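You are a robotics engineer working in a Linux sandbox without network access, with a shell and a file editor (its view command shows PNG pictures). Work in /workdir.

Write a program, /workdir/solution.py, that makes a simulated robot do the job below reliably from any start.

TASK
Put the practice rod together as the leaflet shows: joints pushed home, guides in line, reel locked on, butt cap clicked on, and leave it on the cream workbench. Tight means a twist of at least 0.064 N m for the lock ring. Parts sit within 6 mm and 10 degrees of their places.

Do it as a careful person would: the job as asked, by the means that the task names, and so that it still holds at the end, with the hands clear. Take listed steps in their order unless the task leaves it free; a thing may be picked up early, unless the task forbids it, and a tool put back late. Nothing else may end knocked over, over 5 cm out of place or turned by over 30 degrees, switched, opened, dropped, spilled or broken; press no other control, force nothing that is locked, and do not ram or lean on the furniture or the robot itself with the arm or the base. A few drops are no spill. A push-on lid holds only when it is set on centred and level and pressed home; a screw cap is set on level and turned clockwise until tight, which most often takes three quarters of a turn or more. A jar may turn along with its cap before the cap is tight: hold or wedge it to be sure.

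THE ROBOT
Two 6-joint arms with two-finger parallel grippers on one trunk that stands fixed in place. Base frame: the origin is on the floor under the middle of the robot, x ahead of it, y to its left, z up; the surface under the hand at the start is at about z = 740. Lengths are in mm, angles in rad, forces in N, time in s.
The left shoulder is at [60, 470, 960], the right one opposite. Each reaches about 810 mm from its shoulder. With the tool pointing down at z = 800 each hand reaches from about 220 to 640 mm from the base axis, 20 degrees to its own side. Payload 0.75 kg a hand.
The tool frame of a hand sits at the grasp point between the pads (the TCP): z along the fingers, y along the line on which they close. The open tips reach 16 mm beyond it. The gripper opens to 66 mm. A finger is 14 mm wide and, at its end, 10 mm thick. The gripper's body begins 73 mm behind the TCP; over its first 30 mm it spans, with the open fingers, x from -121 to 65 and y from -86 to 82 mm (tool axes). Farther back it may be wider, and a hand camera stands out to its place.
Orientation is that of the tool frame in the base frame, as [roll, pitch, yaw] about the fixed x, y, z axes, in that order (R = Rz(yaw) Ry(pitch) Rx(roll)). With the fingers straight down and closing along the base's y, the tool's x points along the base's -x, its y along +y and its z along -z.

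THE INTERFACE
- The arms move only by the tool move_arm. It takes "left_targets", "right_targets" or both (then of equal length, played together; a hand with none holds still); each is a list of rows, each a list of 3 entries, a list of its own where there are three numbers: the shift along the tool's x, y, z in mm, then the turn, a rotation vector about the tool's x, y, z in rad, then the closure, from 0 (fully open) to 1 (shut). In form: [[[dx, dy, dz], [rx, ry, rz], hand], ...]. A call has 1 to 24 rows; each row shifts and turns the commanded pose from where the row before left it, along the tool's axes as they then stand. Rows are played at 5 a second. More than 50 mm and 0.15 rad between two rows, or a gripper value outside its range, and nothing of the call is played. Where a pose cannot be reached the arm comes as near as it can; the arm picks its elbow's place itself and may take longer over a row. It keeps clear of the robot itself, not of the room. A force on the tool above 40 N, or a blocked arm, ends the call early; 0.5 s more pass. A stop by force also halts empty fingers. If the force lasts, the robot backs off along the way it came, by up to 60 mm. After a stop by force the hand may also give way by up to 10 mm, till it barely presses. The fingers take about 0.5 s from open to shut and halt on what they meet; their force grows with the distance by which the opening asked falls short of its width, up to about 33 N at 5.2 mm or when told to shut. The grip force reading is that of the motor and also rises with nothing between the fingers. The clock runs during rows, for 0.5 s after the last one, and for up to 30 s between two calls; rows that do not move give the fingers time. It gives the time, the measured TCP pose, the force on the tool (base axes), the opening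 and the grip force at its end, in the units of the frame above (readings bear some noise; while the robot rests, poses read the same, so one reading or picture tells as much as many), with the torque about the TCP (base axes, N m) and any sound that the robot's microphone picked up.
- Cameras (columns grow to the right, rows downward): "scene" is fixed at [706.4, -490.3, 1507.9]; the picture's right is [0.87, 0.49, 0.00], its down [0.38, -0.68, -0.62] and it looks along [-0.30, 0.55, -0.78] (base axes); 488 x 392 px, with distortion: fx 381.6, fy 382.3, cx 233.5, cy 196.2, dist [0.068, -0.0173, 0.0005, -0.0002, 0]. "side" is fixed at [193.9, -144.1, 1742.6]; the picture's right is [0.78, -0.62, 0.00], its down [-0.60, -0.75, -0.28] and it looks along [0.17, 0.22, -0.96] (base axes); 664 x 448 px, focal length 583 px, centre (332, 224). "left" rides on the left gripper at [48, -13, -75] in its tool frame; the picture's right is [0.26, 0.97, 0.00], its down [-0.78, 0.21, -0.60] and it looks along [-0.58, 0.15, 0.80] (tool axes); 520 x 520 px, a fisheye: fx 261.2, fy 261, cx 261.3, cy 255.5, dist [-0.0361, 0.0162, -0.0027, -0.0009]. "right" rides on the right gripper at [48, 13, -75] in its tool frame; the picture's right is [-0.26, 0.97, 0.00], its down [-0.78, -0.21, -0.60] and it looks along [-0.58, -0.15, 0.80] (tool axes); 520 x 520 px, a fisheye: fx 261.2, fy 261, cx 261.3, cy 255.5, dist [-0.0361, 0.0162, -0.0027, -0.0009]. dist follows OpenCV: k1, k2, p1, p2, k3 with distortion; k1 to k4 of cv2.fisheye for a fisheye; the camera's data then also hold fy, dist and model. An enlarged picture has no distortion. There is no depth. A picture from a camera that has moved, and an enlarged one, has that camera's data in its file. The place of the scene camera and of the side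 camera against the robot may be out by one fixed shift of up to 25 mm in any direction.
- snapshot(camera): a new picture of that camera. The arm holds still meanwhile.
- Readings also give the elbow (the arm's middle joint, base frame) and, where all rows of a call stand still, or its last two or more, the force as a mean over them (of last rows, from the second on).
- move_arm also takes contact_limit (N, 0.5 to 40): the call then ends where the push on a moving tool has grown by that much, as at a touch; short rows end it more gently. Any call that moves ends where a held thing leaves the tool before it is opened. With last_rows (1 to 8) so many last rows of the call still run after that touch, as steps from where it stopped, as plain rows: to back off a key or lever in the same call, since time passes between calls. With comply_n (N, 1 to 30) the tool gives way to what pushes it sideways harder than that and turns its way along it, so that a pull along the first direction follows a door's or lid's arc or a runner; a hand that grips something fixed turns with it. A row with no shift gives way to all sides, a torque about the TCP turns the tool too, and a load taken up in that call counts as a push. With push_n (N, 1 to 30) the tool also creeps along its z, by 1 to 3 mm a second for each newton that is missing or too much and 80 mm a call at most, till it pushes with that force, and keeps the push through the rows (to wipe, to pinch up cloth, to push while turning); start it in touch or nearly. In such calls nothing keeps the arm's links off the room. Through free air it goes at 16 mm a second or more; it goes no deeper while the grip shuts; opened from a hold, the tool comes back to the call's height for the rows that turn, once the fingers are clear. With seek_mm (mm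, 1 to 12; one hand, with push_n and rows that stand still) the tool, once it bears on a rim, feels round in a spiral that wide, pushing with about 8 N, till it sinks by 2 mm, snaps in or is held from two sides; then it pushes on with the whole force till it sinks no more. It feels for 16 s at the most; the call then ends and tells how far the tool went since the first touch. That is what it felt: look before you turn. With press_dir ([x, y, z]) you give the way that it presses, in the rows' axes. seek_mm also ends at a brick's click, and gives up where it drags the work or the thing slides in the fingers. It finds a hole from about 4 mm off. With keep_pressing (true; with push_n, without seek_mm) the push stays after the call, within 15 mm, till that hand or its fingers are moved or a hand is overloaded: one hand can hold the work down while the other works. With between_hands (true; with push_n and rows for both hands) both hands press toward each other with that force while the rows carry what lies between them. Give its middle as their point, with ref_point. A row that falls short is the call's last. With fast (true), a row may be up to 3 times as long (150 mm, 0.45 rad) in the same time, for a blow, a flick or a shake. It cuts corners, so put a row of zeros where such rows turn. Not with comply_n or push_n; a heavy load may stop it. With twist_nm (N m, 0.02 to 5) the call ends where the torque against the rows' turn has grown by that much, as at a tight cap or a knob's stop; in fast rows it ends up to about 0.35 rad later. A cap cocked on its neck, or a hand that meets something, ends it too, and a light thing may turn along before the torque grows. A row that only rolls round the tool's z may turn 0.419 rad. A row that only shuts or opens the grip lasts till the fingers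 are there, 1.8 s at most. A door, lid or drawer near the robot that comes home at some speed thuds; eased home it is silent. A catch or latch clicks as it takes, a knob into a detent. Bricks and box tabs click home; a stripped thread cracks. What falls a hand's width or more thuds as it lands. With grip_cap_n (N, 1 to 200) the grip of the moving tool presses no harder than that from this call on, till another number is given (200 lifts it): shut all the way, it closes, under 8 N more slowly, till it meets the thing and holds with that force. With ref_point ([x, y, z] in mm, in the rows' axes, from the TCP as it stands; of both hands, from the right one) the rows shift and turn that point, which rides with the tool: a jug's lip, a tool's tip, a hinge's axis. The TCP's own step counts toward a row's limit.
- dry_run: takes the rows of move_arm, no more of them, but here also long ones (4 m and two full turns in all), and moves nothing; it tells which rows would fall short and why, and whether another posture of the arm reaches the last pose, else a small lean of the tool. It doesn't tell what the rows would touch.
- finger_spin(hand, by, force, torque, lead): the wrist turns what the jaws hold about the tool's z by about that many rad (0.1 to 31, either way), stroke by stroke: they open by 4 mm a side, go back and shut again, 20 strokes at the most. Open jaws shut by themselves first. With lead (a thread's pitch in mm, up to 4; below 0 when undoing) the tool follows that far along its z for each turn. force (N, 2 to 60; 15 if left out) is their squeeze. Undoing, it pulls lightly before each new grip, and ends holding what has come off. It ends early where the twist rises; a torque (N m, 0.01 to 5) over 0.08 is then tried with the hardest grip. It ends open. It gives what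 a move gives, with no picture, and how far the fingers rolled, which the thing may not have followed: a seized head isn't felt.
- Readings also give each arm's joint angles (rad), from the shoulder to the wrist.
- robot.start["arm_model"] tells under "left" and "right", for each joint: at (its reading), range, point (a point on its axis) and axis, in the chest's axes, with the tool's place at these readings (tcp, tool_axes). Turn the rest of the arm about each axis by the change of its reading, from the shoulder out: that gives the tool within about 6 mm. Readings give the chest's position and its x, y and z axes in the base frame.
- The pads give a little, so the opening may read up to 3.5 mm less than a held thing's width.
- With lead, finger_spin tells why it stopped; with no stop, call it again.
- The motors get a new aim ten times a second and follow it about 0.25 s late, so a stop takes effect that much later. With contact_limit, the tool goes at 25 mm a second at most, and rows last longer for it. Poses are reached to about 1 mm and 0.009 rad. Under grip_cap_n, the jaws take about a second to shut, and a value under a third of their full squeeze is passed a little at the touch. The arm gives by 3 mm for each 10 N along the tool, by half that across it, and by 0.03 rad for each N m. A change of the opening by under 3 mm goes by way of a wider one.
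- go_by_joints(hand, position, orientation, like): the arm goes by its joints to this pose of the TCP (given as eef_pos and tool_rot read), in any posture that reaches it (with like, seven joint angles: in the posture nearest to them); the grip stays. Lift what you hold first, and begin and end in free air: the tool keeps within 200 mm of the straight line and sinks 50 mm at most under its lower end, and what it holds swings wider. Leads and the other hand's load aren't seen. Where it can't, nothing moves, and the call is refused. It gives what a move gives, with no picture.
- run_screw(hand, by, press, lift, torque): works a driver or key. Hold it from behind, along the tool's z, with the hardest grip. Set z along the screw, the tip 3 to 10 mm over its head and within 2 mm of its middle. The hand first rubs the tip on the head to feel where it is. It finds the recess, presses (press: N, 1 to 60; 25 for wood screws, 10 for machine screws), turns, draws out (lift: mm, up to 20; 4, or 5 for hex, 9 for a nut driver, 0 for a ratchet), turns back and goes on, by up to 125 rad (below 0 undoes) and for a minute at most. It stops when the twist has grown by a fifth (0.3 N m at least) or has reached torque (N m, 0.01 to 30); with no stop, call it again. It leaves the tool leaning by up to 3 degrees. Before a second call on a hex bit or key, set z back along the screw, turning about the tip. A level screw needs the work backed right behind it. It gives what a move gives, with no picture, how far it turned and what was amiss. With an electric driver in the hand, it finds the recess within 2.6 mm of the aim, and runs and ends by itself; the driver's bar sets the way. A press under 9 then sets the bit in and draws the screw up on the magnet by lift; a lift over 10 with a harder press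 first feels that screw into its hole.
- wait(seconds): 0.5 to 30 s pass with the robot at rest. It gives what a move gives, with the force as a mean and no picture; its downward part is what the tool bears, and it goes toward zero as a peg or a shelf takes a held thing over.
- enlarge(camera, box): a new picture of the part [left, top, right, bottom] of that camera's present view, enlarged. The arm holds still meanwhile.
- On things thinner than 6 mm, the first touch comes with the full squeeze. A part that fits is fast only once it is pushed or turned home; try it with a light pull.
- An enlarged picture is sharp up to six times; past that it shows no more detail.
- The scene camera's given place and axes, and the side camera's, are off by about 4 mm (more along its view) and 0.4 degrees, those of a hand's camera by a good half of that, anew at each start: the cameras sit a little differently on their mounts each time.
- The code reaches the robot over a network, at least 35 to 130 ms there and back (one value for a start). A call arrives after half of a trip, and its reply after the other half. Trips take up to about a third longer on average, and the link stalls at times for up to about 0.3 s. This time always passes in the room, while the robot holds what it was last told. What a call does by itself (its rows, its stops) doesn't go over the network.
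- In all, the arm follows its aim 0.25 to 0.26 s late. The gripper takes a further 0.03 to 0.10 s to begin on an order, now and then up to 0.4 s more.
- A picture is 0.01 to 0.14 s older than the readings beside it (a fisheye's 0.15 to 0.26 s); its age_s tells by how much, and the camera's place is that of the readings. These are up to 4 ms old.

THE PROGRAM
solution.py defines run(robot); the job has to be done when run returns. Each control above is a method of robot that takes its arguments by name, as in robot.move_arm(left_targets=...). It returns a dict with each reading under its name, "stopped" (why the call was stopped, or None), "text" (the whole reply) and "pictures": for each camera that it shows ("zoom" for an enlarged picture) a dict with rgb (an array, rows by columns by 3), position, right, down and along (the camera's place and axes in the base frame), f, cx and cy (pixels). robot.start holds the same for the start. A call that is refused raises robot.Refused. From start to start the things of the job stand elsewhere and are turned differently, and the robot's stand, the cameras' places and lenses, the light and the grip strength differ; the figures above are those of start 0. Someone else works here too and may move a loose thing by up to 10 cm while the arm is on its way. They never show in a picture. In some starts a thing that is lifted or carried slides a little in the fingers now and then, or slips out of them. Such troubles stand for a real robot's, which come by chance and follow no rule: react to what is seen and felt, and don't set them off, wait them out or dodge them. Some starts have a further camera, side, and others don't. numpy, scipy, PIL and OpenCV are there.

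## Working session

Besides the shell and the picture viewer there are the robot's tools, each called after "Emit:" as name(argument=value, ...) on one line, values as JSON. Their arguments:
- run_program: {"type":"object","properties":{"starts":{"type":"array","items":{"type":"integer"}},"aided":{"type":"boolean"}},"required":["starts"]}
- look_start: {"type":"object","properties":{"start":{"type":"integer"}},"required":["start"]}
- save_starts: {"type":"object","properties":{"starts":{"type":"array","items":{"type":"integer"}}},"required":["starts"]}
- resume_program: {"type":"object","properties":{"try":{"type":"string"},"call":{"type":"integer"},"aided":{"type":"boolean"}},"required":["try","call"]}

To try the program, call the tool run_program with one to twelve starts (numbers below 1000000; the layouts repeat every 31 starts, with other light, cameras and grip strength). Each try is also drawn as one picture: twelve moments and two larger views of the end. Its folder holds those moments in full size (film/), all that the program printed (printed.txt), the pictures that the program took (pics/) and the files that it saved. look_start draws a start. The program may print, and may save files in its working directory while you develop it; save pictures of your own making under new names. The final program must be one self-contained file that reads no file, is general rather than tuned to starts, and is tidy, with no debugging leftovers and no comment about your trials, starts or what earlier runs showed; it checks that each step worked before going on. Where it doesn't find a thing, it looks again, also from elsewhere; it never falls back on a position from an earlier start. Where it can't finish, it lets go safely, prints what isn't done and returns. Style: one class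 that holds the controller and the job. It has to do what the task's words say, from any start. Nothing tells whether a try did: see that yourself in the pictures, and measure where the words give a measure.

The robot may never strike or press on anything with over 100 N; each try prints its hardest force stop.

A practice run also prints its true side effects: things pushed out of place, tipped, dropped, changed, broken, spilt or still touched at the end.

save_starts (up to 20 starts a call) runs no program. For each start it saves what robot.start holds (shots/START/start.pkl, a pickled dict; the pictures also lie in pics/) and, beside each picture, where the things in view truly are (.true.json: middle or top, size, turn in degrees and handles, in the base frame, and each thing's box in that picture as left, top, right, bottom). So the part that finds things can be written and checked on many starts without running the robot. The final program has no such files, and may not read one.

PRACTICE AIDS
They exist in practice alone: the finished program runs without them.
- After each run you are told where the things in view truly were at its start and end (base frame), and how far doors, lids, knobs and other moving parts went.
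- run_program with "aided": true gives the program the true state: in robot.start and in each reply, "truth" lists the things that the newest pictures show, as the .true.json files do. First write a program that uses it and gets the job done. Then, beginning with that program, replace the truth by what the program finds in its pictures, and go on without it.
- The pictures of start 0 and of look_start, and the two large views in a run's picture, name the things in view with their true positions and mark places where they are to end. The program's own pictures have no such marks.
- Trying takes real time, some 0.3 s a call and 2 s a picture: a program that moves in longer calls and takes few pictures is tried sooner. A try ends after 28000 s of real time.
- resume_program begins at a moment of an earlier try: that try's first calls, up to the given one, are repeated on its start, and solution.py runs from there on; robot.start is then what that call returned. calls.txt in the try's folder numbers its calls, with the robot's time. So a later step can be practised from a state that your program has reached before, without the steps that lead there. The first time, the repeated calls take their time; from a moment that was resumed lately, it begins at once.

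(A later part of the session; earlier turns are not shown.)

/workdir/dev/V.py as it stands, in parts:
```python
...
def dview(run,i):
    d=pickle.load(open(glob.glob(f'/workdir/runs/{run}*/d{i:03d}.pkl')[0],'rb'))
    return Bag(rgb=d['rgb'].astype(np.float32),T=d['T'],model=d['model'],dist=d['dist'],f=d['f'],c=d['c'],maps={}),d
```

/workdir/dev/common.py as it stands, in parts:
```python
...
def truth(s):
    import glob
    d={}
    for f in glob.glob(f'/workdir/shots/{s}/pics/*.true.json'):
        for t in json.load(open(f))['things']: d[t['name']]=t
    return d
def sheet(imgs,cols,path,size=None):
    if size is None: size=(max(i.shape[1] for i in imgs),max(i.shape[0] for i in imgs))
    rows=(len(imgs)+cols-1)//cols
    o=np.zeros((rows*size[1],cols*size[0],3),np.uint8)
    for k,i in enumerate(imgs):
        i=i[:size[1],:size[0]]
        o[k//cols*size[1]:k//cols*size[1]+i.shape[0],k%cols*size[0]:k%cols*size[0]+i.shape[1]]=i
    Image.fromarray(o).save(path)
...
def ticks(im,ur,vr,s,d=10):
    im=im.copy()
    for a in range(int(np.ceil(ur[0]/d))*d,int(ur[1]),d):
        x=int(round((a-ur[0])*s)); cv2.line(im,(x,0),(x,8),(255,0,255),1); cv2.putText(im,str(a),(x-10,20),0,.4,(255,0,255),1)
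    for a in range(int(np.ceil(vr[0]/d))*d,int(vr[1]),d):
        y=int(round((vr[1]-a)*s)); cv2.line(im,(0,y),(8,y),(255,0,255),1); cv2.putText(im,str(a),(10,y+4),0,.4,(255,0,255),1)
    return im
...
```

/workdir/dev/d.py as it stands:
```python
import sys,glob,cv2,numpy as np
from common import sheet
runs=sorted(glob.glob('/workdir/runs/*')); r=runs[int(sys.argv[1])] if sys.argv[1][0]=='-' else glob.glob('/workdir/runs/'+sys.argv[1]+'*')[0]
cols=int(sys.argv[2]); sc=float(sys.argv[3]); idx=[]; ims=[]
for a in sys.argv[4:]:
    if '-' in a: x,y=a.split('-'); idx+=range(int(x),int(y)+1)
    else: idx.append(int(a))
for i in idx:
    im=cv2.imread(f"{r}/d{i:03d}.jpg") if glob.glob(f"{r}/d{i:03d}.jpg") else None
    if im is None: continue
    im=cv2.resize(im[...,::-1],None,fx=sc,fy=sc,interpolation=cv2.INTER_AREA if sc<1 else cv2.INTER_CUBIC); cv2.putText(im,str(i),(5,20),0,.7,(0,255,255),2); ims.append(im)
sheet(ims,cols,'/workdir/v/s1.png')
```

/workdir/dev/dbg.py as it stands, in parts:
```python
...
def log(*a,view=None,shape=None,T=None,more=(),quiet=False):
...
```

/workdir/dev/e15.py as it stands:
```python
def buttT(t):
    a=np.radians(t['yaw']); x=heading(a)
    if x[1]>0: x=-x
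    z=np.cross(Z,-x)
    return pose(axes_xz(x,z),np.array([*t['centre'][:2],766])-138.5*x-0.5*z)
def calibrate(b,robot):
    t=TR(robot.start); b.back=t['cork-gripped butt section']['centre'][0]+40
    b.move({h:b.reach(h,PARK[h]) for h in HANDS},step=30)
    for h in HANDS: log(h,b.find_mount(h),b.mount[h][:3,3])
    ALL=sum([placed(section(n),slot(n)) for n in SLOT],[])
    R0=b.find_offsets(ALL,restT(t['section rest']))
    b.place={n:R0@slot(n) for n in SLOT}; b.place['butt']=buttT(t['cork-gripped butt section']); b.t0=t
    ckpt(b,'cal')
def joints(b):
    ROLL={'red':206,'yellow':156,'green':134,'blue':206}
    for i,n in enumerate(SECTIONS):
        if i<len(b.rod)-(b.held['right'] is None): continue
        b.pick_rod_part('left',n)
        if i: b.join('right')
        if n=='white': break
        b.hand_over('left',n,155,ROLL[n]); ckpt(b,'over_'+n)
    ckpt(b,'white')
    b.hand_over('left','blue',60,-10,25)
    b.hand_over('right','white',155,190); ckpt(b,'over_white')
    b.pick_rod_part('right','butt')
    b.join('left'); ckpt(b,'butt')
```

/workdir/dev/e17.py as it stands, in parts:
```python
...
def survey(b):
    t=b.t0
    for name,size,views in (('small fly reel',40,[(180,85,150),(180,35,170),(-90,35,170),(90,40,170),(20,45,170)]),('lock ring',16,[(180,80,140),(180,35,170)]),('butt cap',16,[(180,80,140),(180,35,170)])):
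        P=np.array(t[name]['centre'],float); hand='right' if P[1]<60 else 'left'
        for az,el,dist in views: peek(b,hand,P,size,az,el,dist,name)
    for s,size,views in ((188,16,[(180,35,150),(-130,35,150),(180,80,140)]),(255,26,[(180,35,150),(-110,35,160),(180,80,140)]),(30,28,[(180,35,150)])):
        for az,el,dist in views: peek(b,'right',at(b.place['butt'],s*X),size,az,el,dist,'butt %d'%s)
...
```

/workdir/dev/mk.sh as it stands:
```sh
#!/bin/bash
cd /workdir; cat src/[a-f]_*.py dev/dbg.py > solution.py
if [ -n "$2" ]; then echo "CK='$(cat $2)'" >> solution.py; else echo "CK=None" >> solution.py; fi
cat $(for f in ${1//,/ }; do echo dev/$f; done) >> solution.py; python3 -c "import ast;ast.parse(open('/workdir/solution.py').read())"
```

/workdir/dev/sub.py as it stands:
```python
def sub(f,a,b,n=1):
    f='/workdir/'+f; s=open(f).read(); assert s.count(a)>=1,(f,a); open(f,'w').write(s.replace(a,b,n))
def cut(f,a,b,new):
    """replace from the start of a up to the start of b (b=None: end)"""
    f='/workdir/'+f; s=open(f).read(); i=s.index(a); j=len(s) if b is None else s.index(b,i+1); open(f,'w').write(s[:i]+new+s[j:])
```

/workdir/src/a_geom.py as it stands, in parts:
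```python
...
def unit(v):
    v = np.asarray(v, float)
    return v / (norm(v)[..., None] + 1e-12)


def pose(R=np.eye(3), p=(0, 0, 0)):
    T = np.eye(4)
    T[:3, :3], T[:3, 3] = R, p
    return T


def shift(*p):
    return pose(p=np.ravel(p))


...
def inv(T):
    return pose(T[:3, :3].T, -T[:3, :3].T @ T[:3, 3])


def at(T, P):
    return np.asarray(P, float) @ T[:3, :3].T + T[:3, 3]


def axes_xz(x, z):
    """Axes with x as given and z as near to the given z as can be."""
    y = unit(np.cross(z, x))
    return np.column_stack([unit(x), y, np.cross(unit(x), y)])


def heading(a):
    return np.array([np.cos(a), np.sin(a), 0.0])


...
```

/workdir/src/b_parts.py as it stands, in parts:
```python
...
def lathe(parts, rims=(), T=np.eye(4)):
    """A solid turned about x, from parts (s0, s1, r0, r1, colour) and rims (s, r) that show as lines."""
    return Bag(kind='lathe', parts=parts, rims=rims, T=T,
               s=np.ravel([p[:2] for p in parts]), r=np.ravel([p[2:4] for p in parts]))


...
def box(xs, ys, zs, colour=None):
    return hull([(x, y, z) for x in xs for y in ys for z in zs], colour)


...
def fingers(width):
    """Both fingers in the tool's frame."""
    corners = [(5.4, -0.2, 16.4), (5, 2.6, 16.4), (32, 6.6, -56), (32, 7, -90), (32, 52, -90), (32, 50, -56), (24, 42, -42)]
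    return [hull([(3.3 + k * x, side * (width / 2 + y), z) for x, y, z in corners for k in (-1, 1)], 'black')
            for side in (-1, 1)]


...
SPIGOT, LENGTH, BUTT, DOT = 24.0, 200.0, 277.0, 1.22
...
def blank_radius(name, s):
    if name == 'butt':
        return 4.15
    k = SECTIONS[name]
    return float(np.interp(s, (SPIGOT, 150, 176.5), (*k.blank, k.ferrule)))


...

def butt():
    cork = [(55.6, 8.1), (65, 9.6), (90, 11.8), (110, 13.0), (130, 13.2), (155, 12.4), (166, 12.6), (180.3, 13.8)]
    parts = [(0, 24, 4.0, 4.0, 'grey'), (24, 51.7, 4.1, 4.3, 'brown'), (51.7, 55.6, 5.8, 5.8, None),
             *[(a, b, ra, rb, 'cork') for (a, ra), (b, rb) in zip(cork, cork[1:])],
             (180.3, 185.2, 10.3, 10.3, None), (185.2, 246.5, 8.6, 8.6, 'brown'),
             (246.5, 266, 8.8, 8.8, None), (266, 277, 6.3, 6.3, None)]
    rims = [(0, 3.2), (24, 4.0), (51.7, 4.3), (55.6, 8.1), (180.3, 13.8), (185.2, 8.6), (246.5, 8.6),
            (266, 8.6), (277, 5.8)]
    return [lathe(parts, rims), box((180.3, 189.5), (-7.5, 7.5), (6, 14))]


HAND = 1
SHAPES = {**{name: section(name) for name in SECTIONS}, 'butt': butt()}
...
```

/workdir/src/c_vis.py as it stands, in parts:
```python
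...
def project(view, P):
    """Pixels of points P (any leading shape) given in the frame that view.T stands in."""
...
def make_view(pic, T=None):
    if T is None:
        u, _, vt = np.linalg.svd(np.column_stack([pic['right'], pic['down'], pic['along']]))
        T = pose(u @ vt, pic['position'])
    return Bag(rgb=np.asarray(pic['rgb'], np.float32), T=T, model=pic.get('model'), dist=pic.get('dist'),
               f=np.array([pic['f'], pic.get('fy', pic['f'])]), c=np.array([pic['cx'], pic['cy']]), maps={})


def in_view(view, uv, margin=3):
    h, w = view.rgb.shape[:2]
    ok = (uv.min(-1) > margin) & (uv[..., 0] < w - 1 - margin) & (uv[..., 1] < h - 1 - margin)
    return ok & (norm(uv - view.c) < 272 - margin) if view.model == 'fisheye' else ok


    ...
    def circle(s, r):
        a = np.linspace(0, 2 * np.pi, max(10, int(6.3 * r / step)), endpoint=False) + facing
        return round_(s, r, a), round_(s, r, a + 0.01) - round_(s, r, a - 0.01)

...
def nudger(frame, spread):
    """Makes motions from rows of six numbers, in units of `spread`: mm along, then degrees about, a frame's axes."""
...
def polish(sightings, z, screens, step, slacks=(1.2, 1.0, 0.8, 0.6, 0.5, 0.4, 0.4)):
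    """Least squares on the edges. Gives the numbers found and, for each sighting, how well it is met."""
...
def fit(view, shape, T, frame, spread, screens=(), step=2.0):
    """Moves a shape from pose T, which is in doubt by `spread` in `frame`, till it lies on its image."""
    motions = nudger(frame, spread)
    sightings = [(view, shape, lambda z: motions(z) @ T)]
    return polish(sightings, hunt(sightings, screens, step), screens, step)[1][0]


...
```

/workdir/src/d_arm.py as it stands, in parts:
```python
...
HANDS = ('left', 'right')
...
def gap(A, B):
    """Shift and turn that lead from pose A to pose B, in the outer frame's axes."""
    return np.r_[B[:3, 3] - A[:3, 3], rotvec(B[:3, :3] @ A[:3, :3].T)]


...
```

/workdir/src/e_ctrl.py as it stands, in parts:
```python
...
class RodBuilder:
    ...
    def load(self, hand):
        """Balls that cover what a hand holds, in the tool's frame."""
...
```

View /workdir/v/s1.png

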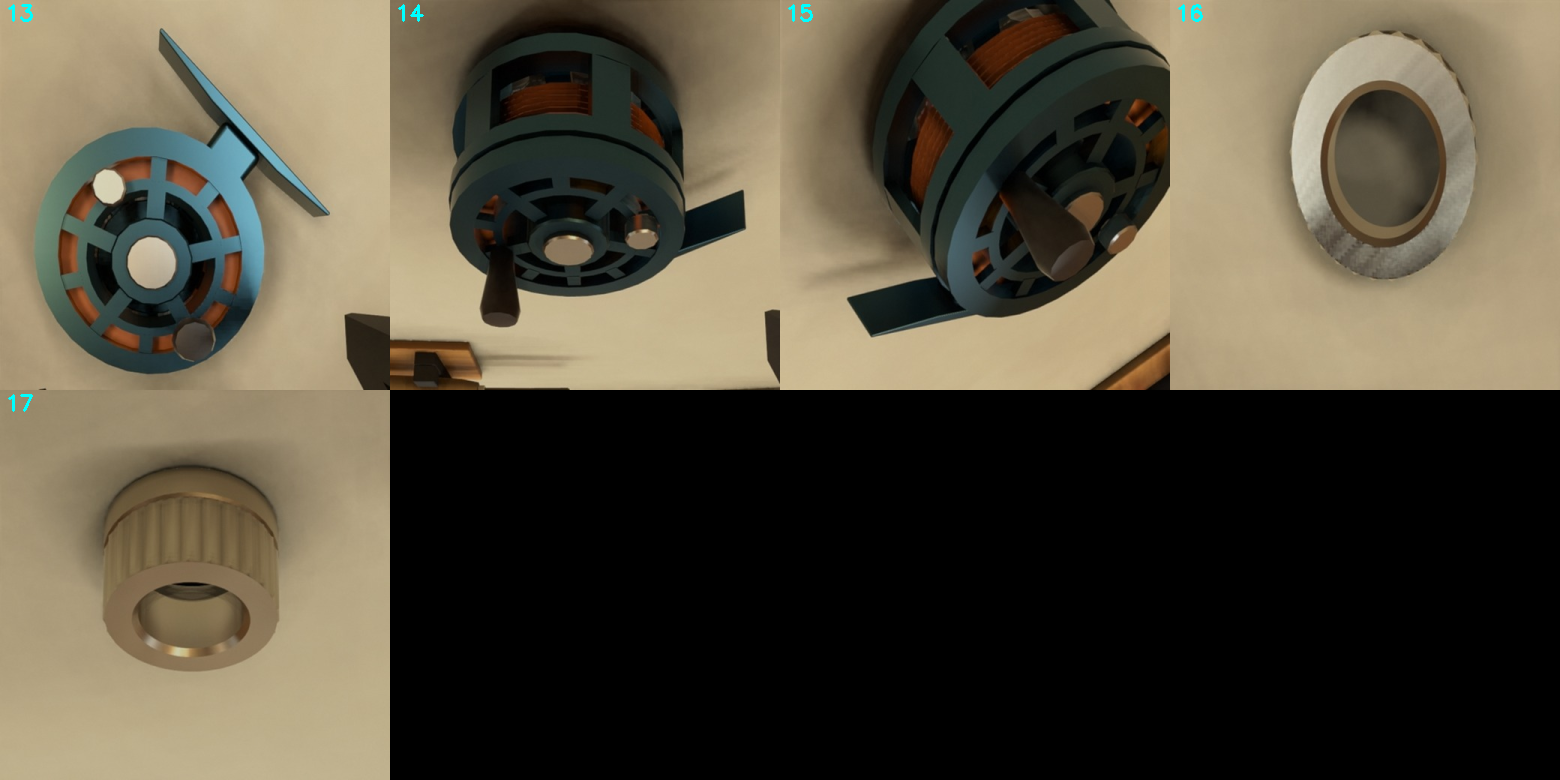

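```bash
cd /workdir && ls runs/021_start4/*.b64 && sed -i "s/(('small fly reel',40,.*('lock ring',16,\[(180,80,140),(180,35,170)\]),/(/; s/\[(180,80,140),(180,35,170)\])):/[(180,80,140),(120,40,170),(-120,40,170)]),):/" dev/e17.py && grep "for name" dev/e17.py && dev/mk.sh e15.py,e17.py runs/021_start4/ck_cal_*.b64
```

```text
runs/021_start4/ck_cal_32.b64
    for name,size,views in (('butt cap',16,[(180,80,140),(120,40,170),(-120,40,170)]),):
```

Emit:
resume_program(try="021_start4", call=32, aided=true)

```text
start 4: the program ran to its end; ended at 159 s after 31 calls; force stops 0; side effects: none; picture: runs/022_start4/film.png
truly, at the start (base frame, mm): cream workbench top [525.0, 30.0, 740.0], turned -90.0 degrees; red-banded rod section middle [401.0, 310.0, 764.0], turned -95.0 degrees; yellow-banded rod section middle [340.0, 316.0, 764.0], turned 80.0 degrees; green-banded rod section middle [467.0, 298.0, 765.0], turned -98.0 degrees; blue-banded rod section middle [370.0, 312.0, 758.0], turned -8.0 degrees; white-banded rod section middle [445.0, 301.0, 766.0], turned 83.0 degrees; cork-gripped butt section middle [551.0, -153.0, 766.0], turned -94.0 degrees; small fly reel middle [382.0, -2.0, 758.0], turned -177.0 degrees; lock ring middle [411.0, -102.0, 748.0], turned -175.0 degrees; butt cap middle [335.0, -197.0, 750.0], turned 73.0 degrees; blue small fly reel spool middle [378.0, -7.0, 775.0], turned to 0.0 degrees (shut 0.0, open 360.0); blue small fly reel drag knob middle [377.0, -6.0, 743.0], turned to 0.0 degrees (shut 0.0, open 300.0); section rest middle [404.0, 307.0, 754.0], turned -98.0 degrees; grip rest middle [552.0, -143.0, 752.0], turned -94.0 degrees
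truly, at the end (base frame, mm): cream workbench top [525.0, 30.0, 740.0], turned -90.0 degrees; red-banded rod section middle [401.0, 310.0, 764.0], turned -95.0 degrees; yellow-banded rod section middle [340.0, 316.0, 764.0], turned 80.0 degrees; green-banded rod section middle [467.0, 298.0, 765.0], turned -98.0 degrees; blue-banded rod section middle [370.0, 312.0, 758.0], turned -8.0 degrees; white-banded rod section middle [445.0, 301.0, 766.0], turned 83.0 degrees; cork-gripped butt section middle [551.0, -153.0, 766.0], turned -94.0 degrees; small fly reel middle [382.0, -2.0, 758.0], turned -177.0 degrees; lock ring middle [411.0, -102.0, 748.0], turned -175.0 degrees; butt cap middle [335.0, -197.0, 750.0], turned 73.0 degrees; grip rest middle [552.0, -143.0, 752.0], turned -94.0 degrees; blue small fly reel spool middle [378.0, -7.0, 775.0], turned to 0.0 degrees (shut 0.0, open 360.0); blue small fly reel drag knob middle [377.0, -6.0, 743.0], turned to 0.0 degrees (shut 0.0, open 300.0); leaflet middle [727.0, 46.0, 873.0], turned -82.0 degrees; section rest middle [404.0, 307.0, 754.0], turned -98.0 degrees
truly, parts that move: blue small fly reel spool turns from 0 (shut) to 360 (open) degrees: 0 at the start, 0 to 0 on the way, 0 at the end; blue small fly reel drag knob turns from 0 (shut) to 300 (open) degrees: 0 at the start, 0 to 0 on the way, 0 at the end
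```

```bash
cd /workdir && grep -v travel runs/022_start4/log.txt | tr '\n' ';'; python3 dev/d.py 022_start4 4 0.75 1-12
```

```text
  91.6 [1] butt cap 180 80;  95.2 [2] butt cap 120 40; 104.8 [3] butt cap -120 40; 116.5 [4] butt 188 180 35; 123.0 [5] butt 188 -130 35; 131.2 [6] butt 188 180 80; 140.1 [7] butt 255 180 35; 146.7 [8] butt 255 -110 35; 153.2 [9] butt 255 180 80; 159.2 [10] butt 30 180 35;
```

View /workdir/v/s1.png

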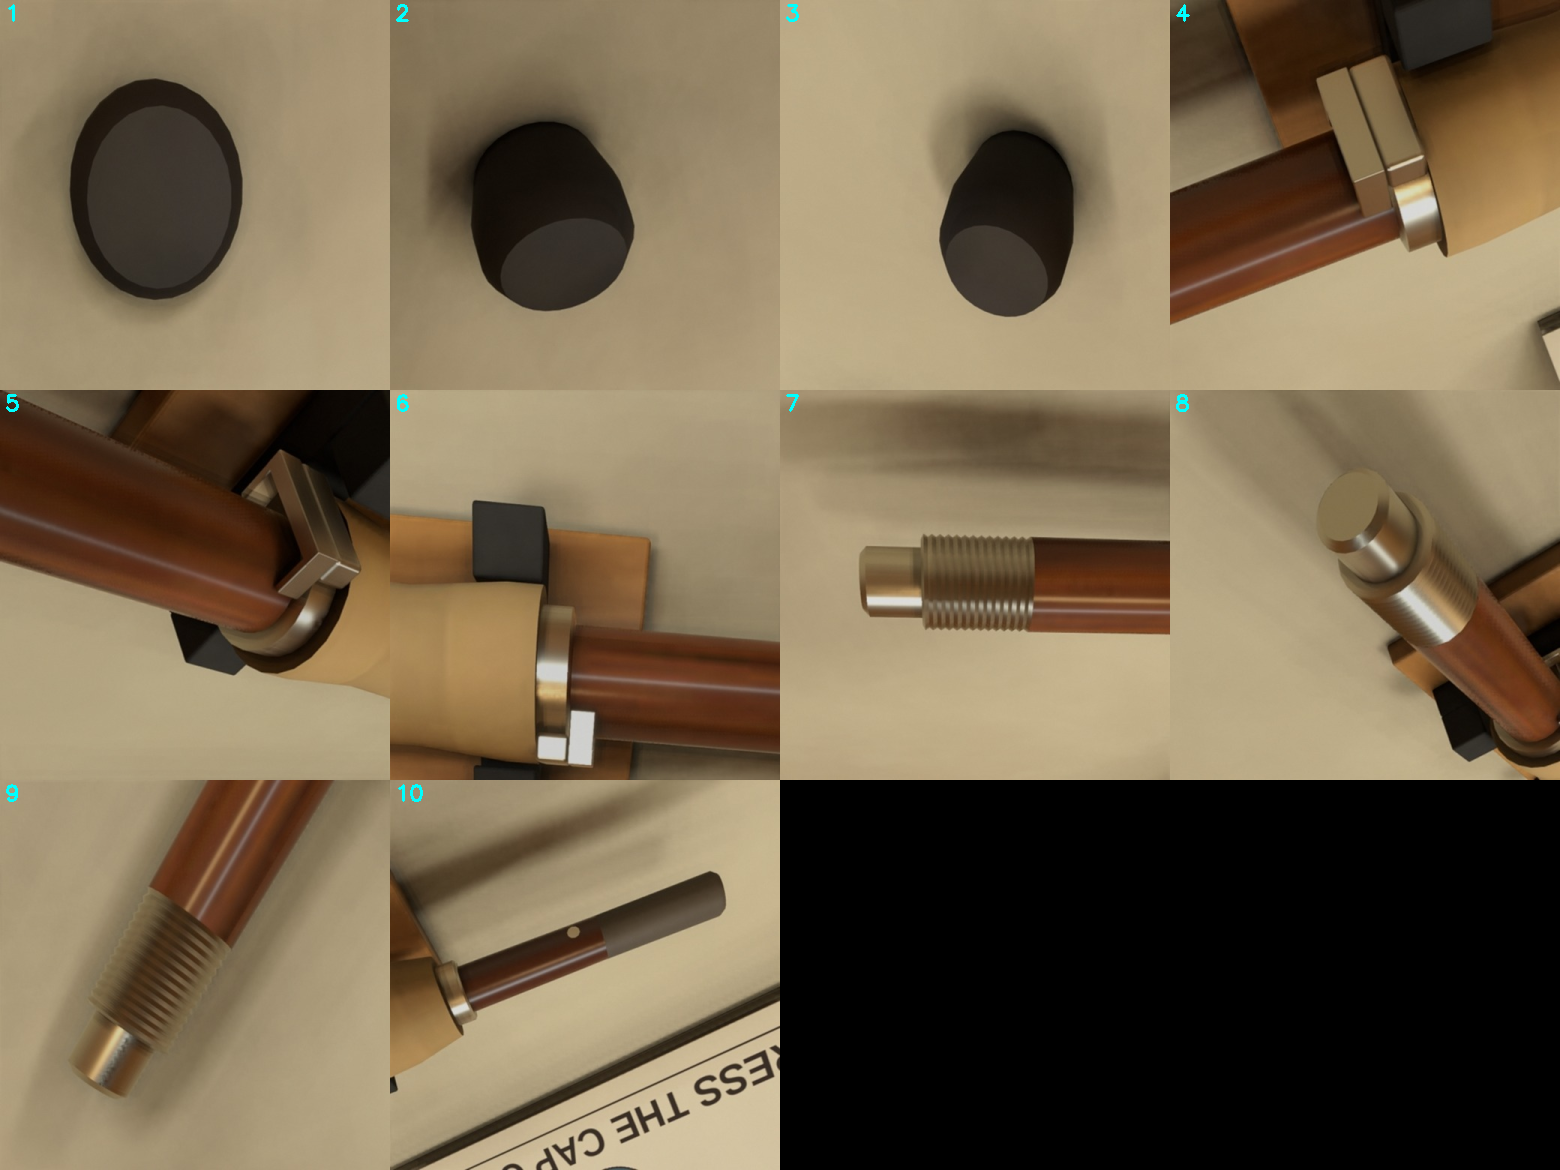

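```bash
cd /workdir/dev && cat > t15.py <<'E'
from V import *
from common import ticks
t=truth(4)
for n in t:
    if 'butt' in n or 'reel' in n or 'white' in n: print(n,{k:v for k,v in t[n].items() if k not in('name','box')})
def buttT(t):
    a=np.radians(t['yaw']); x=heading(a)
    if x[1]>0: x=-x
    z=np.cross(Z,-x)
    return pose(axes_xz(x,z),np.array([*t['centre'][:2],766])-138.5*x-0.5*z)
def rect(v,T,s0,s1,half,sc,plane=None):
    e=at(inv(T),v.T[:3,3]); w=unit(e*[0,1,1]); u=np.cross(w,X) if plane is None else plane[0]; o=0 if plane is None else plane[1]
    S,U=np.meshgrid(np.arange(s0,s1,1/sc),np.arange(half,-half,-1/sc))
    im=cv2.remap(v.rgb,project(v,at(T,S[...,None]*X+U[...,None]*u+o)).astype(np.float32),None,cv2.INTER_CUBIC).clip(0,255)
    return ticks((255*(im/255)**.7).astype(np.uint8),(s0,s1),(-half,half),sc,5)
if __name__=='__main__':
  T0=buttT(t['cork-gripped butt section']); ims=[]
  for i,s0,s1 in ((10,-4,62),(6,165,215),(7,232,282),(9,232,282),(4,165,215)):
    v,d=dview('022',i); F=T0@shift((s0+s1)/2,0,0)
    f=fit(v,SHAPES['butt'],T0,F,(4,1.5,3,.01,.5,.5),step=1); print(i,f.edges,gap(F,f.T@inv(T0)@F)*[1,1,1,57,57,57],'eye',at(inv(f.T),v.T[:3,3]))
    ims.append(rect(v,f.T,s0,s1,15,11.5 if i==10 else 15))
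  sheet(ims,2,'/workdir/v/s1.png')
E
python3 t15.py
```

```text
white-banded rod section {'centre': [445.0, 301.0, 766.0], 'size': [15.0, 25.0, 200.0], 'yaw': 83.0, 'tilt': 89, 'foot_top_z': [757.0, 775.0]}
cork-gripped butt section {'centre': [551.0, -153.0, 766.0], 'size': [25.0, 25.0, 277.0], 'yaw': -94.0, 'tilt': 89, 'foot_top_z': [750.0, 782.0]}
small fly reel {'centre': [382.0, -2.0, 758.0], 'size': [24.0, 74.0, 63.0], 'yaw': -177.0, 'tilt': 90, 'foot_top_z': [746.0, 770.0]}
butt cap {'centre': [335.0, -197.0, 750.0], 'size': [26.0, 26.0, 20.0], 'yaw': 73.0, 'tilt': 0, 'foot_top_z': [740.0, 760.0]}
blue small fly reel spool {'centre': [378.0, -7.0, 775.0], 'handles': [[384.0, -25.0, 788.0]], 'moves': 'turns', 'axis': [0.0, 0.0, 1.0], 'pivot': [377.0, -6.0, 764.0], 'now': 0.0, 'shut_open': [0.0, 360.0]}
blue small fly reel drag knob {'centre': [377.0, -6.0, 743.0], 'handles': [[377.0, -6.0, 743.0]], 'moves': 'turns', 'axis': [0.0, 0.0, -1.0], 'pivot': [377.0, -6.0, 743.0], 'now': 0.0, 'shut_open': [0.0, 300.0]}
10 0.9202495754535821 [-3.69 -1.43 -7.27 -0.89  0.06  0.25] eye [ 35.27  95.72 120.62]
6 0.6011391467136432 [-10.47  -0.23   2.    -0.61   0.04   0.28] eye [190.4  136.39  13.53]
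7 0.7413502602143699 [-0.77  0.09 -2.75 -0.7   0.05  0.54] eye [261.82  86.05 123.85]
9 0.316523328097792 [-9.97  1.16 -0.94  0.06 -0.    0.95] eye [254.5  139.21  14.35]
4 0.7283642970941538 [-0.75  1.49 -3.17 -0.33  0.02  0.42] eye [194.17  89.34 123.6 ]
```

View /workdir/v/s1.png

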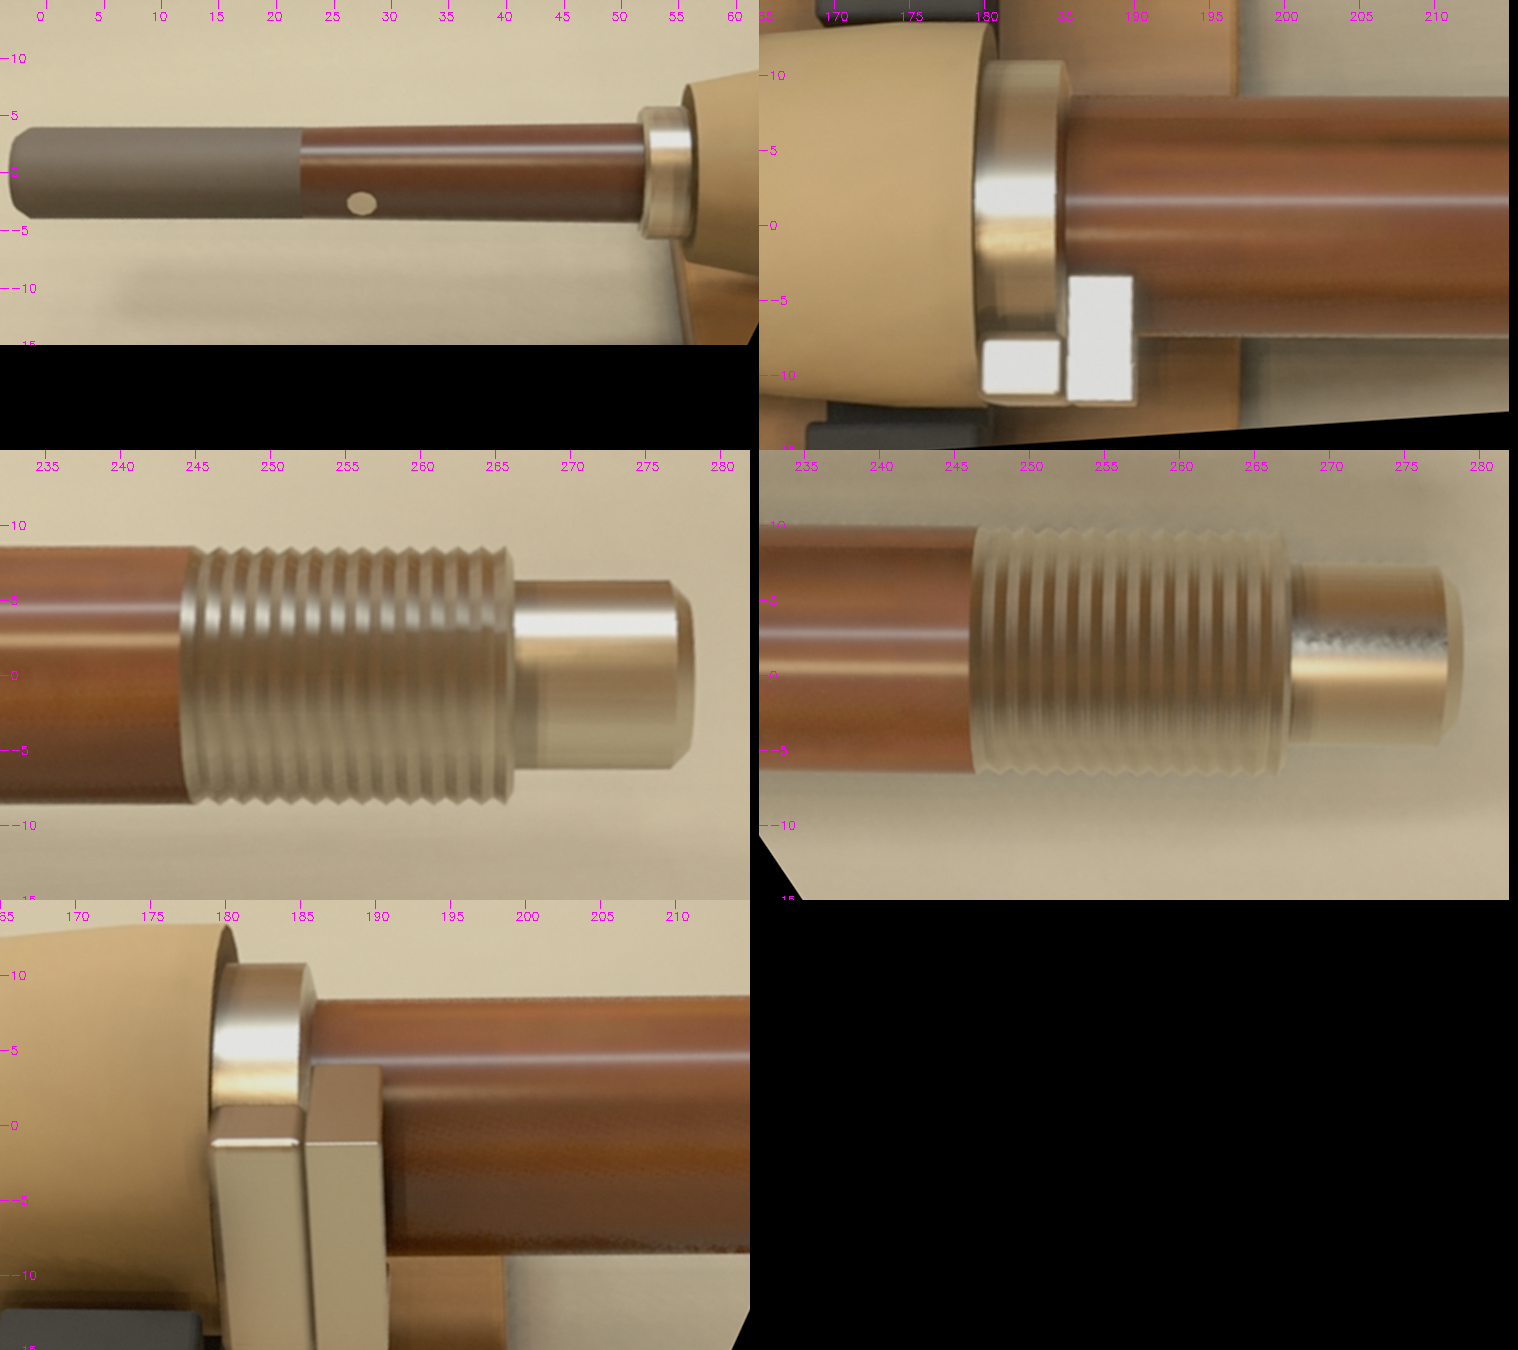

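```bash
cd /workdir/dev && python3 - <<'E'
from sub import *
cut('src/b_parts.py','def butt():','HAND = 1','''def butt():
    cork = [(56, 7.4), (65, 8.9), (90, 11.1), (110, 12.2), (130, 12.4), (155, 11.7), (166, 11.8), (180, 12.6)]
    parts = [(0, 1.5, 2.9, 3.78, None), (1.5, 24, 3.78, 3.78, 'grey'), (24, 52, 3.8, 4.1, 'brown'), (52, 56, 5.45, 5.45, None),
             *[(a, b, ra, rb, 'cork') for (a, ra), (b, rb) in zip(cork, cork[1:])],
             (180, 185, 10, 10, None), (185, 246, 8, 8, 'brown'), (246, 266, 7.8, 7.8, None), (266, 276, 5.9, 5.9, None),
             (276, 277, 5.9, 5, None)]
    rims = [(0, 2.9), (24, 3.8), (52, 4.1), (56, 7.4), (180, 12.6), (185, 10), (246, 8), (266, 7.8), (277, 5)]
    return [lathe(parts, rims), box((180, 185), (-8, 8), (8, 11.6)), box((185, 189.5), (-8, 8), (4, 11.9))]


''')
sub('src/b_parts.py','return 4.15','return 3.8 + 0.01 * (s - SPIGOT)')
E
cat > t16.py <<'E'
from t15 import *
import re
ims=[]
L=[int(re.search(r'\[(\d+)\]',l)[1]) for l in open('/workdir/runs/021_start7/log.txt') if 'see right butt' in l]
for i in L[:1]:
    v,d=dview('021_start7',i); scr=[(d['tools'][h],fingers(d['width'][h])) for h in HANDS]
    f=fit(v,SHAPES['butt'],d['fitT'],d['fitT']@shift(100,0,0),(3,3,3,1,1,1),scr); print(i,f.edges,f.T[:3,3],d['fitT'][:3,3])
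for s in (3,6):
    am,tr,LL=pickle.load(open(f'/workdir/runs/010_start{s}/log.pkl','rb')); tag,h,q,w,ps=LL[-1]
    T0=buttT(truth(s)['cork-gripped butt section']); vs=[make_view(p) for p in ps]
    T=fit(vs[0],SHAPES['butt'],T0,T0@shift(140,0,0),(10,10,10,1,2,2)).T
    mo=nudger(T@shift(140,0,0),(2,2,2,1,1,1))
    z,r=polish([(v,SHAPES['butt'],lambda z:mo(z)@T) for v in vs],np.zeros(6),(),1.,(1.5,1.2,1,.8,.6,.5,.4,.4)); T=r[0].T
    print([x.edges for x in r],at(inv(T),vs[0].T[:3,3]))
    for s0,s1 in ((-4,140),(138,282)):
        v=max(vs[1:],key=lambda v:in_view(v,project(v,at(T,np.outer(np.linspace(s0,s1),X)))).sum())
        im=rect(v,T,s0,s1,16,10.8); la=SHAPES['butt'][0]
        for sg in (-1,1):
            for ss in np.arange(max(s0,0),min(s1,277),2.): cv2.circle(im,(int((ss-s0)*10.8*16),int((16+sg*np.interp(ss,la.s,la.r))*10.8*16)),16,(0,0,255),-1,cv2.LINE_AA,4)
        ims.append(im)
sheet(ims,1,'/workdir/v/s1.png')
E
python3 t16.py | tail -3
```

```text
114 0.8816919177486375 [ 545.3  -193.11  762.44] [ 544.65 -194.28  756.96]
[np.float64(0.8166411890685378), np.float64(0.6752327897370273), np.float64(0.7990135644227098)] [186.29 146.21  17.04]
[np.float64(0.6580467651963091), np.float64(0.6736195235158761), np.float64(0.7100376995626125)] [184.31 132.89  46.31]
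```

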